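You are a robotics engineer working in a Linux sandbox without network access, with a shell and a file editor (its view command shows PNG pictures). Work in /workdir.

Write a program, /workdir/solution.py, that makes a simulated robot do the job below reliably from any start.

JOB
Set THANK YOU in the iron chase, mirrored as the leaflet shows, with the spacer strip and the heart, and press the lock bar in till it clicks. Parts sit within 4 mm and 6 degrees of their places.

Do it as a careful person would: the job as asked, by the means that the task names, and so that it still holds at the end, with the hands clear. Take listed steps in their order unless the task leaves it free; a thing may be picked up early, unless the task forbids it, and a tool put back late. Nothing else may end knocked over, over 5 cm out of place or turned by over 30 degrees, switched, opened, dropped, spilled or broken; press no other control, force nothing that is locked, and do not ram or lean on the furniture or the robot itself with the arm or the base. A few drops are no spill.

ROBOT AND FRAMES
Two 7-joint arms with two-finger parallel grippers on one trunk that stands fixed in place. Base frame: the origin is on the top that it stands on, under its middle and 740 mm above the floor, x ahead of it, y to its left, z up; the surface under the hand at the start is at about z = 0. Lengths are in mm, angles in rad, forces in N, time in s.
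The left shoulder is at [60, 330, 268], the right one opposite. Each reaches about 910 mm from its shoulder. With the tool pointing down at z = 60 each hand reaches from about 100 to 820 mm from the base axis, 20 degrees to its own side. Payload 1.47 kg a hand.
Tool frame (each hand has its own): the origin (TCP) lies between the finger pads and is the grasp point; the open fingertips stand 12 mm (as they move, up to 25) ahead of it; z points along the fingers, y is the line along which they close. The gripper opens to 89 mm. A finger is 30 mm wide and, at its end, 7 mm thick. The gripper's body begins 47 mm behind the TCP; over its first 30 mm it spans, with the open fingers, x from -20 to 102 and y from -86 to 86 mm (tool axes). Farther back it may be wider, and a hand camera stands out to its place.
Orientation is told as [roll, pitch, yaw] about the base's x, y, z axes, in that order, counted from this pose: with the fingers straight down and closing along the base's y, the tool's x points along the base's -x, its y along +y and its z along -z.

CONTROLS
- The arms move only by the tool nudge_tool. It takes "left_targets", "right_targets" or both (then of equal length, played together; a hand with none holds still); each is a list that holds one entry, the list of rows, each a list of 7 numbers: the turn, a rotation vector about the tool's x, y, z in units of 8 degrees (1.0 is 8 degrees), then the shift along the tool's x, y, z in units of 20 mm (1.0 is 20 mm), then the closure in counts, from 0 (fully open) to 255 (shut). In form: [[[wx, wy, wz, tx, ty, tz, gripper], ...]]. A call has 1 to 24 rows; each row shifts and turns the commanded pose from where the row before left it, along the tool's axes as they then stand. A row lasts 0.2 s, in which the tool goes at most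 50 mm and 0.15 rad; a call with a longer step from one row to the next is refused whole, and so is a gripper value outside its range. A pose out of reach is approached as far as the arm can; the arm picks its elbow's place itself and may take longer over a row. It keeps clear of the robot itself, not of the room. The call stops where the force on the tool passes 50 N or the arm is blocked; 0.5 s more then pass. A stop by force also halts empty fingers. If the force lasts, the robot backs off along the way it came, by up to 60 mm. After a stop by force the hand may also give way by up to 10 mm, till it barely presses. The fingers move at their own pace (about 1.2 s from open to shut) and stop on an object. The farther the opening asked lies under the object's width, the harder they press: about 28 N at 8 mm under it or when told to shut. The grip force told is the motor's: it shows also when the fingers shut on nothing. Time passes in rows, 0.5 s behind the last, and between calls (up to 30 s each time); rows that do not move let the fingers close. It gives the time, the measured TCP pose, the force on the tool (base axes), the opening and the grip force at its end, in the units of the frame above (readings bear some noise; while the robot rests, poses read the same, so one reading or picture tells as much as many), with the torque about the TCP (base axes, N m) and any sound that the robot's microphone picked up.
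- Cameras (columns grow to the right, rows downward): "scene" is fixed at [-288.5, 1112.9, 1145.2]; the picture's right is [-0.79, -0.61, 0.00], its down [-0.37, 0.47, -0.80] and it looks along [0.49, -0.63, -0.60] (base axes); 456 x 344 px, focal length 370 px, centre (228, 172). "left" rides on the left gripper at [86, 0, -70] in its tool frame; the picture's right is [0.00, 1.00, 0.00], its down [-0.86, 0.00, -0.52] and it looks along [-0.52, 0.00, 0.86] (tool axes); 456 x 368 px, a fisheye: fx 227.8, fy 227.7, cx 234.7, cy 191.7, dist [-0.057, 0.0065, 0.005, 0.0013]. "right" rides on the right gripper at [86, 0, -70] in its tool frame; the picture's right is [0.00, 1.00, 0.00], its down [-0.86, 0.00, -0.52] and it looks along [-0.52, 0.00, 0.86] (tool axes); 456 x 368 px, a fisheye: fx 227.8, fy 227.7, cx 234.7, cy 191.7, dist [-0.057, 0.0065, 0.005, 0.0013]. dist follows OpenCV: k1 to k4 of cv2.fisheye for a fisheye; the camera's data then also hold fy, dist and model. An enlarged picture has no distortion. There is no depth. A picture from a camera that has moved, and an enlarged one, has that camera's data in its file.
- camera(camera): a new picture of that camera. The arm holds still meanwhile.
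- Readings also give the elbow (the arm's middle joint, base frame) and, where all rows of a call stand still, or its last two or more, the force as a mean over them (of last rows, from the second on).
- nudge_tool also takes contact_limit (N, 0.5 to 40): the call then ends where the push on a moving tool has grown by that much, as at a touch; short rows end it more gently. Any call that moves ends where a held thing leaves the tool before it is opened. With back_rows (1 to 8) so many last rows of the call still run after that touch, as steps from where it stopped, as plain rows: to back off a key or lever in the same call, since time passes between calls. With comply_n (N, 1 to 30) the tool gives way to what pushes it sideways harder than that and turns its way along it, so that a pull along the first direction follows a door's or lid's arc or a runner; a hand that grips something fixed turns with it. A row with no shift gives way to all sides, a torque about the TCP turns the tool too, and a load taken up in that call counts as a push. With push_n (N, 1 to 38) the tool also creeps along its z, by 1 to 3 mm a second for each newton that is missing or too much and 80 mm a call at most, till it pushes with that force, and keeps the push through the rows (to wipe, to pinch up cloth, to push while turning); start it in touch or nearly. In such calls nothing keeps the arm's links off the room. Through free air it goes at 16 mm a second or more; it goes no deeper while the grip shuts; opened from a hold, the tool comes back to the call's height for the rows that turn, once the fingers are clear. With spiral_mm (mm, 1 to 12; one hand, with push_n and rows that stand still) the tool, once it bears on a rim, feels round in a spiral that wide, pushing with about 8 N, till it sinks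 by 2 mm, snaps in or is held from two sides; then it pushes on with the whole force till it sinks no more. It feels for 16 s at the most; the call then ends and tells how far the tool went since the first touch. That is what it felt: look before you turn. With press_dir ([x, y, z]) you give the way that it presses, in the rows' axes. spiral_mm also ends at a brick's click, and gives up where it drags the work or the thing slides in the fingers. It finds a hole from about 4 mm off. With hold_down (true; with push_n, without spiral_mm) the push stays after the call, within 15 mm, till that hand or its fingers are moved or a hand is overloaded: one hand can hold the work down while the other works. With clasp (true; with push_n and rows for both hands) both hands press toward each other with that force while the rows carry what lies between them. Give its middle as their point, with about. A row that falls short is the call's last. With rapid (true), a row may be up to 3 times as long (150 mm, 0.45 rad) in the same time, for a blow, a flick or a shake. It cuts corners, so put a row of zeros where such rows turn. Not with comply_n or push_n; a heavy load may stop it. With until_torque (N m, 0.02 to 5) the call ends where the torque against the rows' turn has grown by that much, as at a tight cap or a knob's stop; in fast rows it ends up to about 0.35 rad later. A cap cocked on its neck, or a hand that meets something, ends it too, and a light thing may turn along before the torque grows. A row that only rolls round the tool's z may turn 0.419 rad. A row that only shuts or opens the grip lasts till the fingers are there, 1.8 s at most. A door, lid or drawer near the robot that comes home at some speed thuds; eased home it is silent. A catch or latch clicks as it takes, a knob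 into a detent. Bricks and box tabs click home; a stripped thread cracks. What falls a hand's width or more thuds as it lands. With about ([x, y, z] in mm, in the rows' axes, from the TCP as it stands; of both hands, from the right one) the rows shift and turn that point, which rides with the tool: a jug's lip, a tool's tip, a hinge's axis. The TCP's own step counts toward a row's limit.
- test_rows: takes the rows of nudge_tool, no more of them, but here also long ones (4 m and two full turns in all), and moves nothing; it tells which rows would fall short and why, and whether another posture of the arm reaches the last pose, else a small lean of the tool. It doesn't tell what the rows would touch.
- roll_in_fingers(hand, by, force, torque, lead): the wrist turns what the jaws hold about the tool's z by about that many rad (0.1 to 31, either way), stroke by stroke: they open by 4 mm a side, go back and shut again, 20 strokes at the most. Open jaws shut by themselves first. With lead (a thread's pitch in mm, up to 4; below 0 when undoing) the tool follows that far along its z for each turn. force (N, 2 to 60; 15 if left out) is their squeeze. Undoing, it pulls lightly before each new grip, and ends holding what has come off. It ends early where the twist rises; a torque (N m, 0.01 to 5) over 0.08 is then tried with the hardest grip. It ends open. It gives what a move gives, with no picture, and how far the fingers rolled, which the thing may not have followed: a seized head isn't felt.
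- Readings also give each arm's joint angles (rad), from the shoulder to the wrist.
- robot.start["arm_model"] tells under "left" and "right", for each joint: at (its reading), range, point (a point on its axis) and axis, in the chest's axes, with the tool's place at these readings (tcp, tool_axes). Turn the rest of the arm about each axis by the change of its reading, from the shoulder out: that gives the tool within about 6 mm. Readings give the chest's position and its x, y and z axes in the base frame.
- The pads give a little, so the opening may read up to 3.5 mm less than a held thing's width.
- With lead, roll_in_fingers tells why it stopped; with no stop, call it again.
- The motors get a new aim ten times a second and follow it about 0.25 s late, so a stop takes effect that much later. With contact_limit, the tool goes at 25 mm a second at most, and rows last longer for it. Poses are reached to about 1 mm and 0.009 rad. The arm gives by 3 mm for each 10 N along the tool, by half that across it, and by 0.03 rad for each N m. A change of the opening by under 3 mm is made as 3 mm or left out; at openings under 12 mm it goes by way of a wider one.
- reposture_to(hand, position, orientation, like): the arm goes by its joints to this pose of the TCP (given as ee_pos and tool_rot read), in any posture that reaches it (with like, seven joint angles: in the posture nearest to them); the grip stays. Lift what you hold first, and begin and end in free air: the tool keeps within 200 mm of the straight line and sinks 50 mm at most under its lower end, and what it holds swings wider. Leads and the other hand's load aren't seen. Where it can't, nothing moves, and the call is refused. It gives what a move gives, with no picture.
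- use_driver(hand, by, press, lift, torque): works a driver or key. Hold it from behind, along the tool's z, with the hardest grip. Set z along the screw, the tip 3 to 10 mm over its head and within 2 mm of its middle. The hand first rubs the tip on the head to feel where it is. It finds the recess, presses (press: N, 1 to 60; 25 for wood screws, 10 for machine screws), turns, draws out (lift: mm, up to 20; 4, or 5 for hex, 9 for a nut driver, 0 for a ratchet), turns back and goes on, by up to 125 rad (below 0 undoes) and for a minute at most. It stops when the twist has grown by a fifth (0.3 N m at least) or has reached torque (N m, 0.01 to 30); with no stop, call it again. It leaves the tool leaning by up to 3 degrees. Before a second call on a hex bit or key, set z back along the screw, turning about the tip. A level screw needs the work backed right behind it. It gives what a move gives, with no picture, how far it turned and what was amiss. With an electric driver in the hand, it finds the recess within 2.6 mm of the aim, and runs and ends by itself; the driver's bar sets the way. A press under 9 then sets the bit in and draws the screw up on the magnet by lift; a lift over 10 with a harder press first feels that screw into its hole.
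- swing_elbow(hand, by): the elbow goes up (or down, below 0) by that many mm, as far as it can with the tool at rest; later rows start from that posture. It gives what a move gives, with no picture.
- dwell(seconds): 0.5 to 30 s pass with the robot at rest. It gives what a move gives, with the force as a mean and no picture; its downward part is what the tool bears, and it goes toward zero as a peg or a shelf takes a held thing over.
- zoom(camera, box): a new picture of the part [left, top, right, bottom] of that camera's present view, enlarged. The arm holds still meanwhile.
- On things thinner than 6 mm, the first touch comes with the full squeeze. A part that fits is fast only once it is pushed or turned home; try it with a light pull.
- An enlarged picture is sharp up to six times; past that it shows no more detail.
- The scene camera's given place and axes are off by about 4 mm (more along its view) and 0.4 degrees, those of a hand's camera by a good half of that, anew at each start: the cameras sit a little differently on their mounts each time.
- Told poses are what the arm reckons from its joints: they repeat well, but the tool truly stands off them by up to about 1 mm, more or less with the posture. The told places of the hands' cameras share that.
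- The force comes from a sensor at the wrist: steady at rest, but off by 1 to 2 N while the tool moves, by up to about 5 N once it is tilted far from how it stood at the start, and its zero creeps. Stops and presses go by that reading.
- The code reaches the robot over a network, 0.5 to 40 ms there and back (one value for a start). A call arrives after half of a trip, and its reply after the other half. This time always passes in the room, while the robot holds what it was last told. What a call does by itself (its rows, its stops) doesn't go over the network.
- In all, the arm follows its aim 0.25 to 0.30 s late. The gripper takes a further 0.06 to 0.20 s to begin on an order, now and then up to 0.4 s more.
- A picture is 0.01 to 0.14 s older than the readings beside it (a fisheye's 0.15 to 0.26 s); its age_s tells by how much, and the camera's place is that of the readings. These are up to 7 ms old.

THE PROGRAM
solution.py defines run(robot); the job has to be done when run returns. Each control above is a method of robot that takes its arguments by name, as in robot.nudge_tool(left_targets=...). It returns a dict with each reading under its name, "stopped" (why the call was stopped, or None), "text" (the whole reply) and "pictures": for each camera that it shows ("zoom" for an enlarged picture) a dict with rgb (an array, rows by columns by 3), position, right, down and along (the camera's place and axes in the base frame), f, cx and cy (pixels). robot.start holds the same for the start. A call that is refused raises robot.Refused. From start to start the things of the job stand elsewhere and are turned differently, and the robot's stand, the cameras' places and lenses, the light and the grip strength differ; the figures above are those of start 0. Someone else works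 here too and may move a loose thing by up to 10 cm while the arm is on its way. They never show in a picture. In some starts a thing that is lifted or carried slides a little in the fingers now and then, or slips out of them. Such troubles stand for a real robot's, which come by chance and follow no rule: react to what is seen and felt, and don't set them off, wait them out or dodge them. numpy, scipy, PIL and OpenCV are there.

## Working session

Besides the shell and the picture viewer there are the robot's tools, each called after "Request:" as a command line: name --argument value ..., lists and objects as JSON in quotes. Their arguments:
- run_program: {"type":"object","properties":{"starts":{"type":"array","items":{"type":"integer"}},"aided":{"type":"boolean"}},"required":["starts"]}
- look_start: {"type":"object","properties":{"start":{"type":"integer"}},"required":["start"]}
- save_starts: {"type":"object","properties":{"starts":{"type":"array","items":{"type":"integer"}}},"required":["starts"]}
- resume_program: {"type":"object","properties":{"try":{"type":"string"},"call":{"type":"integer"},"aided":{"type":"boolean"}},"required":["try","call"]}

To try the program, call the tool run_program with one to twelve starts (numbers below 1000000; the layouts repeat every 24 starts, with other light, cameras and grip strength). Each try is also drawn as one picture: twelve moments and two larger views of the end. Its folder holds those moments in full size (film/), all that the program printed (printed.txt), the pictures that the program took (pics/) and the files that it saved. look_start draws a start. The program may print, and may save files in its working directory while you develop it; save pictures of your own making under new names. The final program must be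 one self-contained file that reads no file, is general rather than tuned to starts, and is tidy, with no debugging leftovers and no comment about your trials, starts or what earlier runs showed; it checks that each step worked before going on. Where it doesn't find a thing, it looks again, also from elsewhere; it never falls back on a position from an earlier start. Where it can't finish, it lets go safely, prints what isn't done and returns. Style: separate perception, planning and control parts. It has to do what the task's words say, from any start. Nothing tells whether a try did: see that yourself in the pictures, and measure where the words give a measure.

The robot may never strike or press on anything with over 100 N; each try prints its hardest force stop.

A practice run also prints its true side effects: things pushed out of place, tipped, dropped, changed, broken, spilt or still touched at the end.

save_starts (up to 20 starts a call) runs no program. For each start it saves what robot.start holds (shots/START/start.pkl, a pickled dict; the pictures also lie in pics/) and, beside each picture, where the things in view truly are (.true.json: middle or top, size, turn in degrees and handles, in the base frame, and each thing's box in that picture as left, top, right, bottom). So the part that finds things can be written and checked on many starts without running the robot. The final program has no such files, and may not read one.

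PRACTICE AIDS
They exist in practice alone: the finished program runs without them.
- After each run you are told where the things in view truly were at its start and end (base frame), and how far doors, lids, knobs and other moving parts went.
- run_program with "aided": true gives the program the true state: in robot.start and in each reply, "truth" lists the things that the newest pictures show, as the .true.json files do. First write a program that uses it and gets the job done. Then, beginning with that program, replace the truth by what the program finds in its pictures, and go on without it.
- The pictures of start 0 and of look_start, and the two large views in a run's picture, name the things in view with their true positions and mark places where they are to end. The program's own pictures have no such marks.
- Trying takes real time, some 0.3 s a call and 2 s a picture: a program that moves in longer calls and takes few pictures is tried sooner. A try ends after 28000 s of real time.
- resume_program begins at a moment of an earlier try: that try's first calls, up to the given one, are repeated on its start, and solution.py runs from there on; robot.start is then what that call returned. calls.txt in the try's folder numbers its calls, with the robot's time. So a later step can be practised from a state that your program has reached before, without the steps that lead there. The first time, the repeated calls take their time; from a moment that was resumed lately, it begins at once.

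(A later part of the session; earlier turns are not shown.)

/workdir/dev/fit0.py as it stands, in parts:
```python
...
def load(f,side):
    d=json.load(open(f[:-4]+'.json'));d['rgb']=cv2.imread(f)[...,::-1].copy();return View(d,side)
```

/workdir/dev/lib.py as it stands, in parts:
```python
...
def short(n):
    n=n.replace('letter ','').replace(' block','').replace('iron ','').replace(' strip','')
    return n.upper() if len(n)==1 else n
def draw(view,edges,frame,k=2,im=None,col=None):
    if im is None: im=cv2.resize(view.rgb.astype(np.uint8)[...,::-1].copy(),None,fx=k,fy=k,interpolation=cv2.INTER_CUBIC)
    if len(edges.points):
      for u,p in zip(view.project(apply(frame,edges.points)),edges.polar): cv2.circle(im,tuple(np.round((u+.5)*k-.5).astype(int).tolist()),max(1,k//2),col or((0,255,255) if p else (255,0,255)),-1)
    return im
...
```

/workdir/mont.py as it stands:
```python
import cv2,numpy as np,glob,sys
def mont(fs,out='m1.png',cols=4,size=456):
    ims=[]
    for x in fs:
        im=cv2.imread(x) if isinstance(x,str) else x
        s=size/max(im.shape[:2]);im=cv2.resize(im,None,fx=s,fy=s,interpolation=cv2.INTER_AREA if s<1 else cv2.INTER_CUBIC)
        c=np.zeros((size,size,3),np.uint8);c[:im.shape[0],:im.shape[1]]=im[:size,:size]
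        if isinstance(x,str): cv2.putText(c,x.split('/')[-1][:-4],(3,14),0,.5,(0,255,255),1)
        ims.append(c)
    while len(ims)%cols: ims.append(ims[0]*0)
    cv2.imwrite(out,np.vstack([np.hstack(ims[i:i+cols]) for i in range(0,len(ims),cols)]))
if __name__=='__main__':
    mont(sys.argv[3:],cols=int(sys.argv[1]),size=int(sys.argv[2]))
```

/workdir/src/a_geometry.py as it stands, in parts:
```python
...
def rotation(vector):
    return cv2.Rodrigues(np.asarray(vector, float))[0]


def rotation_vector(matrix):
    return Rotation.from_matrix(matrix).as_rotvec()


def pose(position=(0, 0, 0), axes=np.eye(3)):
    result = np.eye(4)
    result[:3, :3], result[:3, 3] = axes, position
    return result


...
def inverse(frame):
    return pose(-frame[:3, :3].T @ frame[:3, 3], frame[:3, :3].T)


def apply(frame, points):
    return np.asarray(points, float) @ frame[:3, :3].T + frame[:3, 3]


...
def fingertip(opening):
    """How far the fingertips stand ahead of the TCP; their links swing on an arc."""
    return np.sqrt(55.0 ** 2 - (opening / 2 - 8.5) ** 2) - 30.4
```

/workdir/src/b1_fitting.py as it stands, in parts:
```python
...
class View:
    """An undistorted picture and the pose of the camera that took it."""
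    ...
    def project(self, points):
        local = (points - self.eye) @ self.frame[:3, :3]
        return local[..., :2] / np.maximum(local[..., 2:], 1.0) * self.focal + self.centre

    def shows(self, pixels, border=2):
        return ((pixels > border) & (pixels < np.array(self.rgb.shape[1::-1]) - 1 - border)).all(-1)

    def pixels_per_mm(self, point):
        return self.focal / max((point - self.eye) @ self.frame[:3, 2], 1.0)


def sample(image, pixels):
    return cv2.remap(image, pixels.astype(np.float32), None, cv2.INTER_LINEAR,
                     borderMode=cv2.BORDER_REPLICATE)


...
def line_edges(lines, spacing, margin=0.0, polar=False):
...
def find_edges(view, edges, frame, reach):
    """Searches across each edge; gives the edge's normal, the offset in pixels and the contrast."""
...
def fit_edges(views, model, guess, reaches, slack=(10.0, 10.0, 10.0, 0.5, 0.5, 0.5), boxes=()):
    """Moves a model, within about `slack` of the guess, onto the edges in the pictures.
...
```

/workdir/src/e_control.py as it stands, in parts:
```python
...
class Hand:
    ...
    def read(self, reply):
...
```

View /workdir/m1.png

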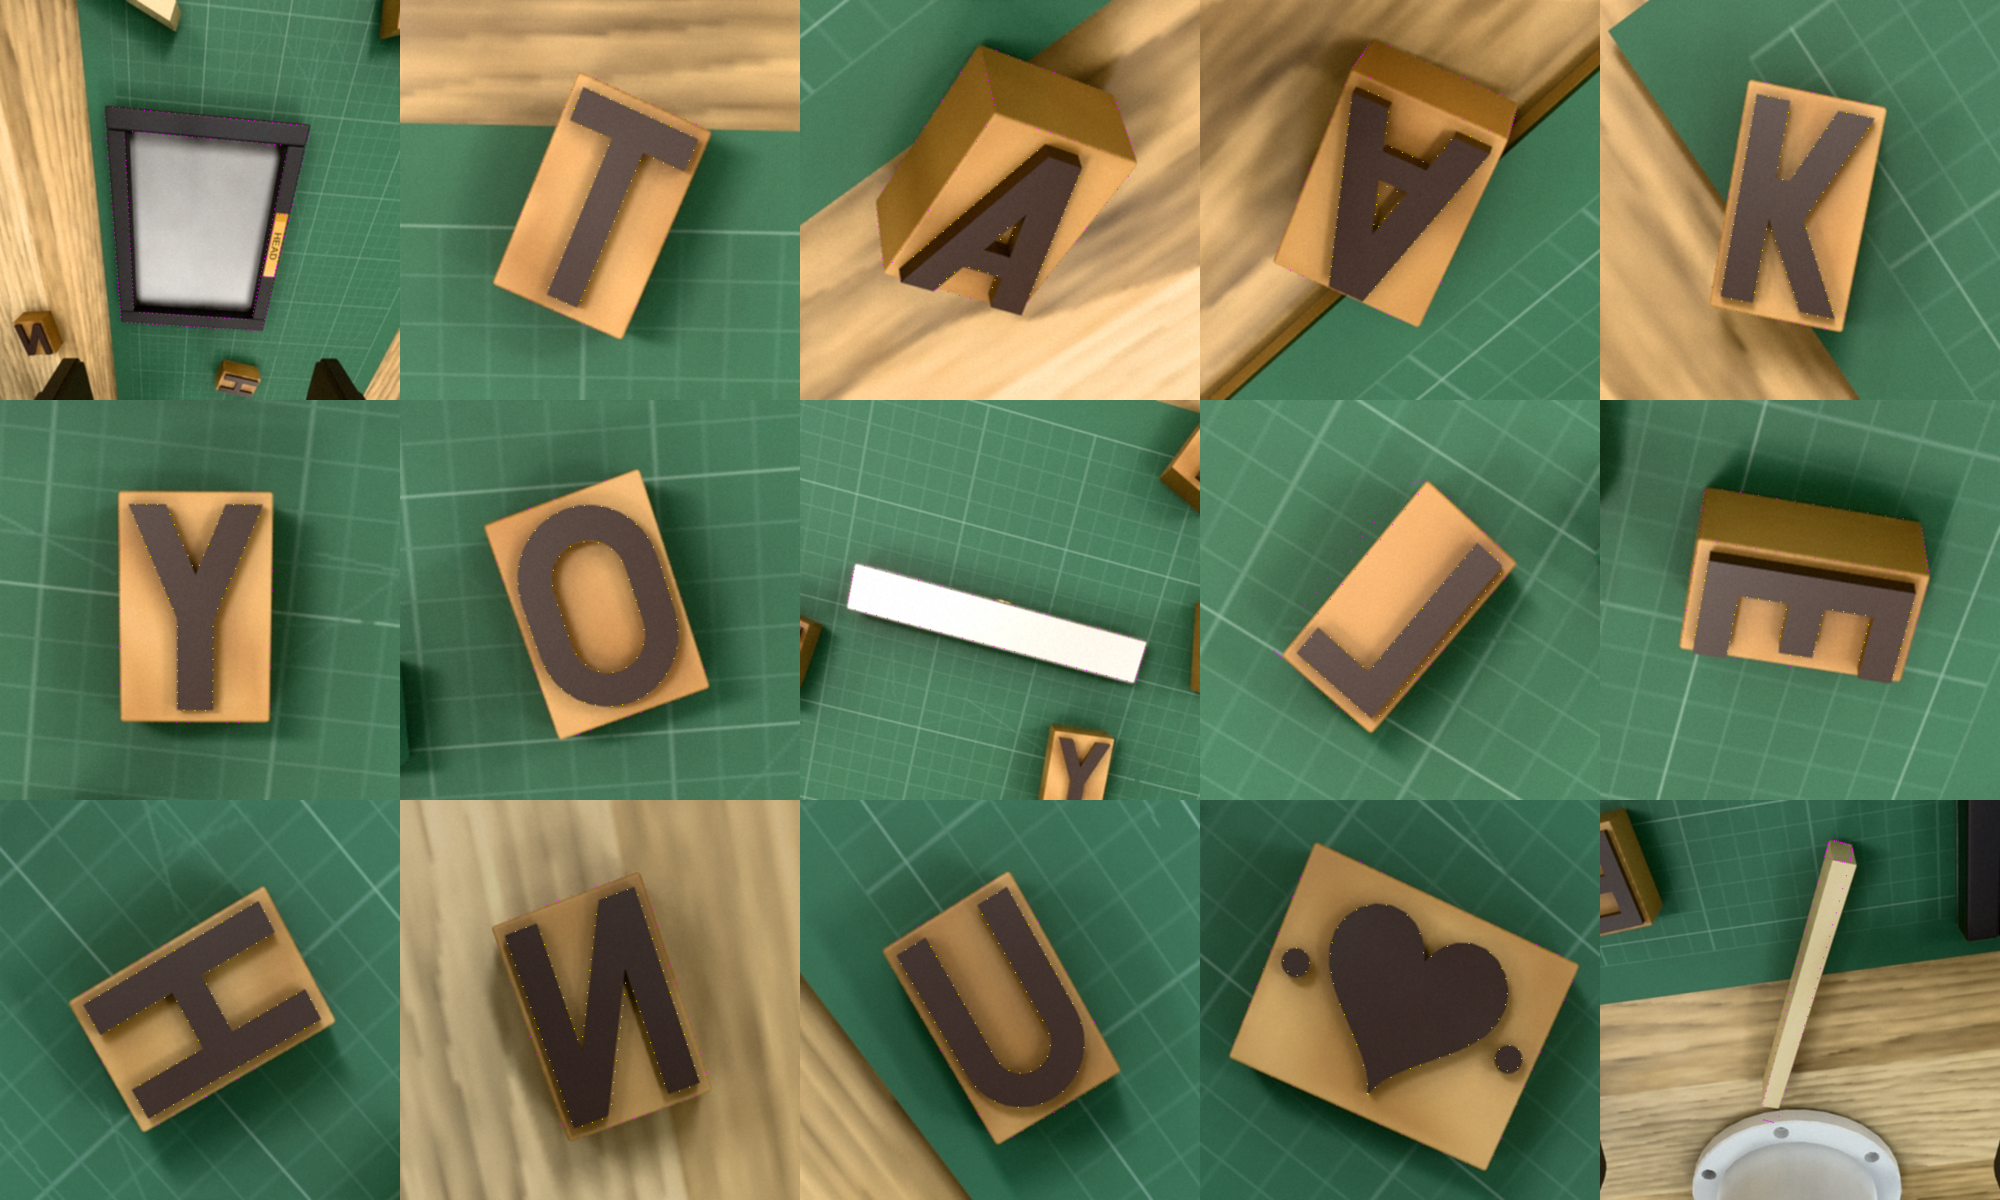

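```bash
cd /workdir; cat > dev/t3.py <<'E'
exec(open('dev/lib.py').read())
from scipy.optimize import least_squares
ME0=pose([-1.06,.93,-4.93],rotation([-.0027,.0052,-.0044]))
print([os.path.basename(f) for f in glob.glob('runs/007_start0/*')])
data=[]
for f in sorted(glob.glob('runs/0[01][09]_start*/log.pkl')):
    L,T=pickle.load(open(f,'rb'))
    for st in L:
        if 'fingers' in st: data.append((View(st['fingers']),st['tool'],st['opening']))
print(np.mean([inverse(t)@v.frame for v,t,o in data],0).round(3))
def model(w,p):
    tip,a,b,c,d,e=p
    half=[((-b,w,tip-24),(-b,w,tip-4)),((-b+3,w,tip-a),(b-3,w,tip-a)),((c-1.5,w+3,tip-e),(c-1.5,w+d-1,tip-e)),((c,w+d,tip-4),(c,w+d,tip-15))]
    E=line_edges([(q,p_) for p_,q in half],1.0,polar=True)+line_edges(np.array(half)*(1,-1,1),1.0,polar=True)
    return E
p=np.array([11.5,.7,14.3,15,7,0.])
for it in range(4):
    ims=[];fits=[];obs=[]
    for v,tool,o in data:
        E=model(o/2,p)
        f=fit_edges([v],lambda eye:E,tool,[6,5,4,3,2,1.5,1,.7,.6,.5],slack=(8,8,8,.01,.01,.01))
        me=inverse(v.frame)@tool@inverse(f.frame)@v.frame
        fits.append(np.r_[me[:3,3],np.degrees(rotation_vector(me[:3,:3])),f.score])
        ims.append(draw(v,E,f.frame))
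        ac,off,con=find_edges(v,E,f.frame,4);obs.append((v,f.frame,o,v.project(apply(f.frame,E.points))+ac*off[:,None],ac,con>.5,E))
    fits=np.array(fits);print(fits.mean(0),fits.std(0))
    def res(x):
        r=[]
        q=np.r_[11.5,x[:5]]
        for i,(v,F,o,u,ac,ok,E0) in enumerate(obs):
            E=model(o/2,q)
            if len(E.points)!=len(u): E=E0
            d=x[5+6*i:11+6*i];G=F@pose(d[:3],rotation(d[3:]/100))
            r.append((((v.project(apply(G,E.points))-u)*ac).sum(1))*ok)
            me=inverse(v.frame)@data[i][1]@inverse(G)@v.frame
            r.append(np.r_[me[:3,3]/[1.5,1.5,3],rotation_vector(me[:3,:3])/.004])
        return np.hstack(r)
    break
mont(ims[:8],cols=4,size=456)
print(fits)
E
python3 dev/t3.py
```

```text
['reach.txt', 'film', 'calls.txt', 'solution.py', 'printed.txt', 'pics', 'film.png']
[[ -0.    -0.86  -0.52  85.48]
 [  1.    -0.    -0.    -0.15]
 [  0.    -0.52   0.86 -70.58]
 [  0.     0.     0.     1.  ]]
[ 0.39 -0.55  0.1  -0.13 -0.04  0.08  0.87] [1.4  1.57 2.77 0.06 0.08 0.15 0.04]
[[-1.13 -1.    2.58 -0.14 -0.04  0.11  0.91]
 [-1.19 -2.28 -0.99 -0.05 -0.08  0.11  0.87]
 [ 3.98 -1.93  0.68 -0.02  0.03  0.13  0.84]
 [ 0.03 -2.65 -1.32 -0.25 -0.16  0.08  0.88]
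 [ 0.18 -0.07 -3.13 -0.12  0.01  0.38  0.81]
 [ 1.39  0.05 -0.49 -0.13 -0.02 -0.03  0.87]
 [ 1.48 -0.22  0.66 -0.06  0.01  0.15  0.84]
 [ 0.06 -1.07  6.85 -0.08 -0.01  0.3   0.96]
 [ 0.6  -0.93  2.09 -0.12  0.   -0.13  0.86]
 [-0.06  1.68 -5.1  -0.21 -0.11 -0.13  0.87]
 [-1.79 -3.36  1.41 -0.2  -0.06  0.02  0.86]
 [ 0.07 -1.79  2.94 -0.06 -0.11  0.19  0.97]
 [ 0.42 -1.98  4.06 -0.19  0.02  0.09  0.85]
 [-2.1  -3.25 -3.57 -0.11 -0.1   0.19  0.94]
 [-0.24  1.8  -2.17 -0.08  0.05  0.23  0.87]
 [ 3.14  1.16 -2.32 -0.11 -0.17  0.15  0.93]
 [ 2.19 -0.23  0.58 -0.1   0.13  0.16  0.8 ]
 [ 2.28  1.57 -1.87 -0.18 -0.19 -0.24  0.87]
 [ 1.69 -0.67  0.87 -0.13  0.07 -0.1   0.81]
 [ 0.2   0.43  1.09 -0.04 -0.   -0.13  0.87]
 [-0.96  1.02 -1.62 -0.18  0.04  0.22  0.84]
 [-0.38 -2.69 -1.12 -0.14 -0.1   0.24  0.9 ]
 [-0.22 -0.33 -3.44 -0.17 -0.08  0.13  0.86]
 [ 0.25 -0.51 -1.59 -0.18 -0.06 -0.14  0.89]
 [ 0.46  2.02  4.04 -0.12  0.06  0.13  0.81]
 [-0.25  0.86  3.39 -0.13 -0.12 -0.08  0.92]]
```

View /workdir/m1.png

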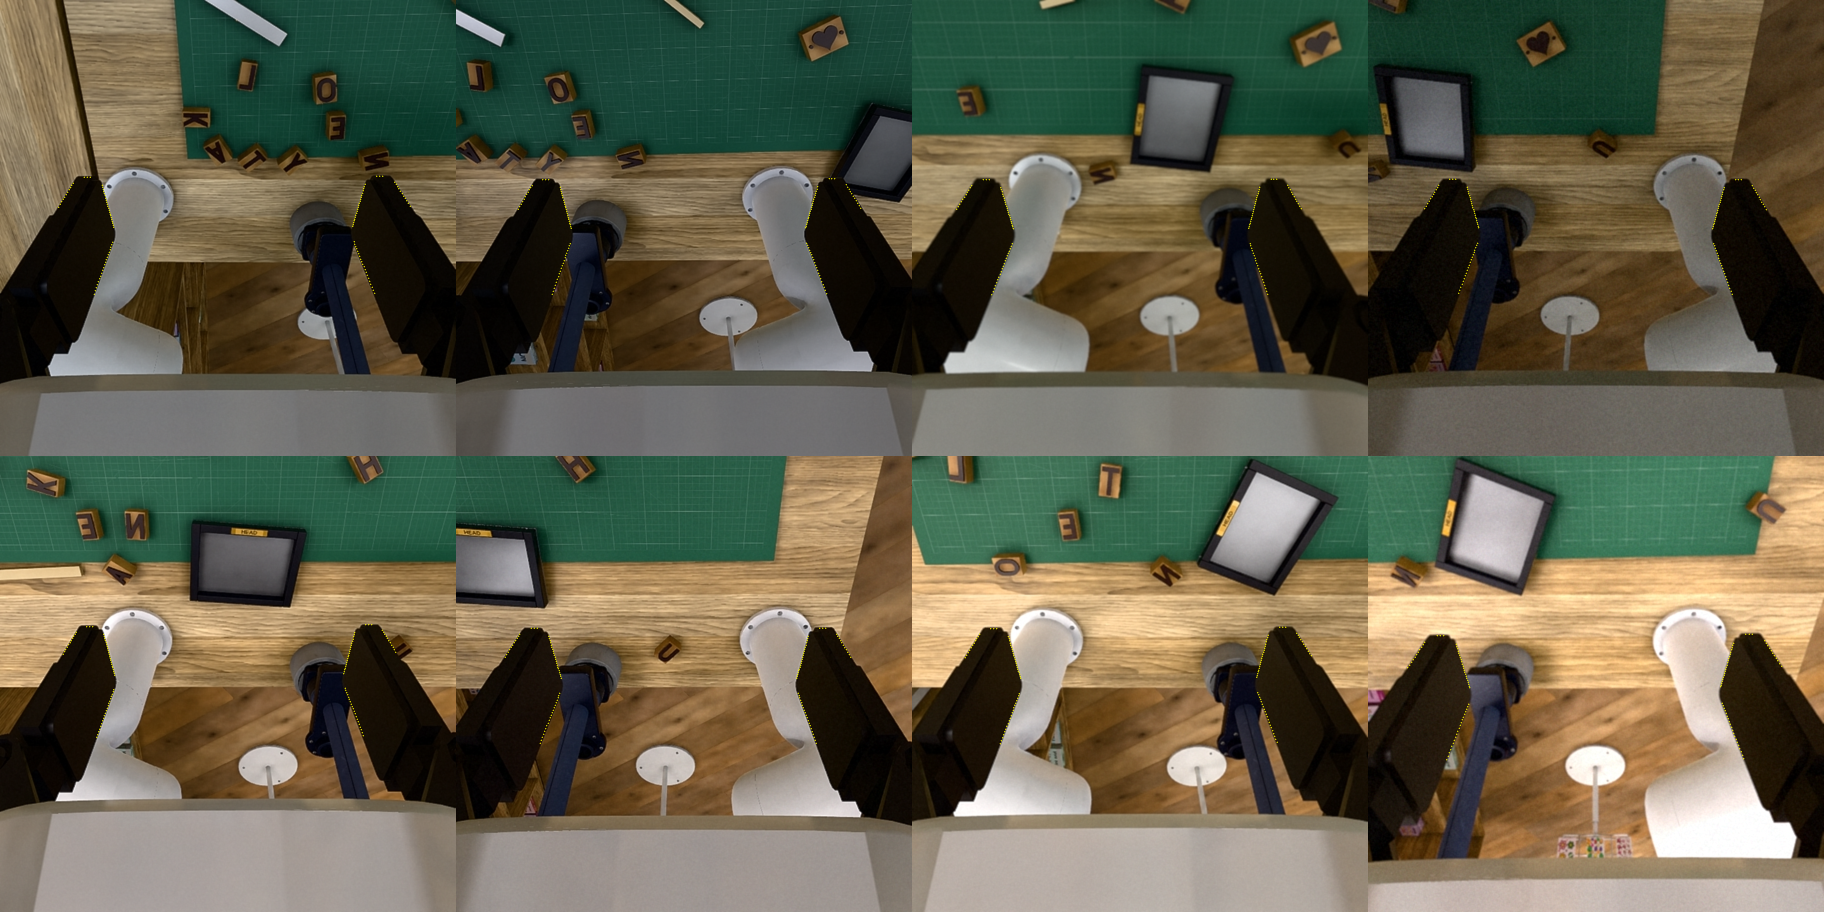

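```bash
cd /workdir; cat >> src/b1_fitting.py <<'E'


def camera_mount_error(view, tool, opening):
    """How the camera sits on its mount, from the outline of the open fingers; None if unclear."""
    y, tip = opening / 2, fingertip(opening)
    lines = np.array([((-14.3, y, tip - 24), (-14.3, y, tip - 4)),
                      ((-11.3, y, tip - 0.7), (11.3, y, tip - 0.7)),
                      ((13.5, y + 3, tip), (13.5, y + 6, tip)),
                      ((15, y + 7, tip - 4), (15, y + 7, tip - 15))])
    edges = line_edges([*lines[:, ::-1], *lines * (1, -1, 1)], 1.0, polar=True)
    fit = fit_edges([view], lambda eye: edges, tool, [7, 6, 5, 4, 3, 2, 1.5, 1, 0.7, 0.6, 0.5],
                    slack=(8, 8, 8, 0.006, 0.006, 0.006))
    if fit.score > 0.65:
        return inverse(view.frame) @ tool @ inverse(fit.frame) @ view.frame
E
cat > src/b2_search.py <<'E'


class TopView:
    """Pictures taken from one place, laid side by side as a plan of the level `height`.

    Columns run along the base's x and rows against its y, so nothing is mirrored.
    """

    def __init__(self, views, low, high, height, mm=1.0):
        self.views, self.height, self.mm = views, height, mm
        self.eye = views[0].eye
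        self.origin = np.array([low[0], high[1]], float)
        columns, rows = ((np.array(high) - low) / mm).astype(int)
        grid = self.place(np.stack(np.meshgrid(np.arange(columns), np.arange(rows)), -1))
        self.rgb = np.zeros((rows, columns, 3), np.float32)
        self.valid = np.zeros((rows, columns), bool)
        for view in views:
            pixels = view.project(grid)
            shown = view.shows(pixels)
            blur = 0.4 * mm * view.pixels_per_mm(grid[rows // 2, columns // 2])
            rgb = sample(cv2.GaussianBlur(view.rgb, (0, 0), max(blur, 0.4)), pixels)
            both = shown & self.valid
            if both.sum() > 200:
                rgb *= np.median((self.rgb[both] + 2) / (rgb[both] + 2), axis=0)
            self.rgb[shown & ~both] = rgb[shown & ~both]
            self.valid |= shown

    def place(self, pixels, height=None):
        """Where a thing at the given height is, if it shows at these pixels."""
        flat = self.origin + np.asarray(pixels) * (self.mm, -self.mm)
        points = np.concatenate([flat, np.full(flat[..., :1].shape, self.height)], -1)
        if height is None:
            return points
        return self.eye + (points - self.eye) * (height - self.eye[2]) / (self.height - self.eye[2])

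    def pixel(self, points):
        points = self.eye + (points - self.eye) * ((self.height - self.eye[2])
                                                   / (points[..., 2:] - self.eye[2]))
        return (points[..., :2] - self.origin) / (self.mm, -self.mm)
E
cat >> dev/lib.py <<'E'
def survey_logs():
    out={}
    for f in sorted(glob.glob('/workdir/runs/0[01][09]_start*/log.pkl')):
        s=int(f.split('start')[1].split('/')[0]);L,T=pickle.load(open(f,'rb'))
        me={st['side']:camera_mount_error(View(st['fingers']),st['tool'],st['opening']) for st in L if 'fingers' in st}
        out[s]=([[View(t,me[st['side']]) for t in st['tiles']] for st in L],{short(k):v for k,v in T.items()})
    return out
def bgr(a): return np.clip(a,0,255).astype(np.uint8)[...,::-1].copy()
E
cat > dev/t4.py <<'E'
exec(open('dev/lib.py').read())
D=survey_logs();ims=[]
for s in (6,26,27):
  for vs in D[s][0]:
    y=vs[0].eye[1];t=TopView(vs,(20,y-270),(620,y+270),25,1.0);ims.append(bgr(t.rgb))
mont(ims,cols=4,size=500)
E
python3 dev/t4.py
```

```text
(no output)
```

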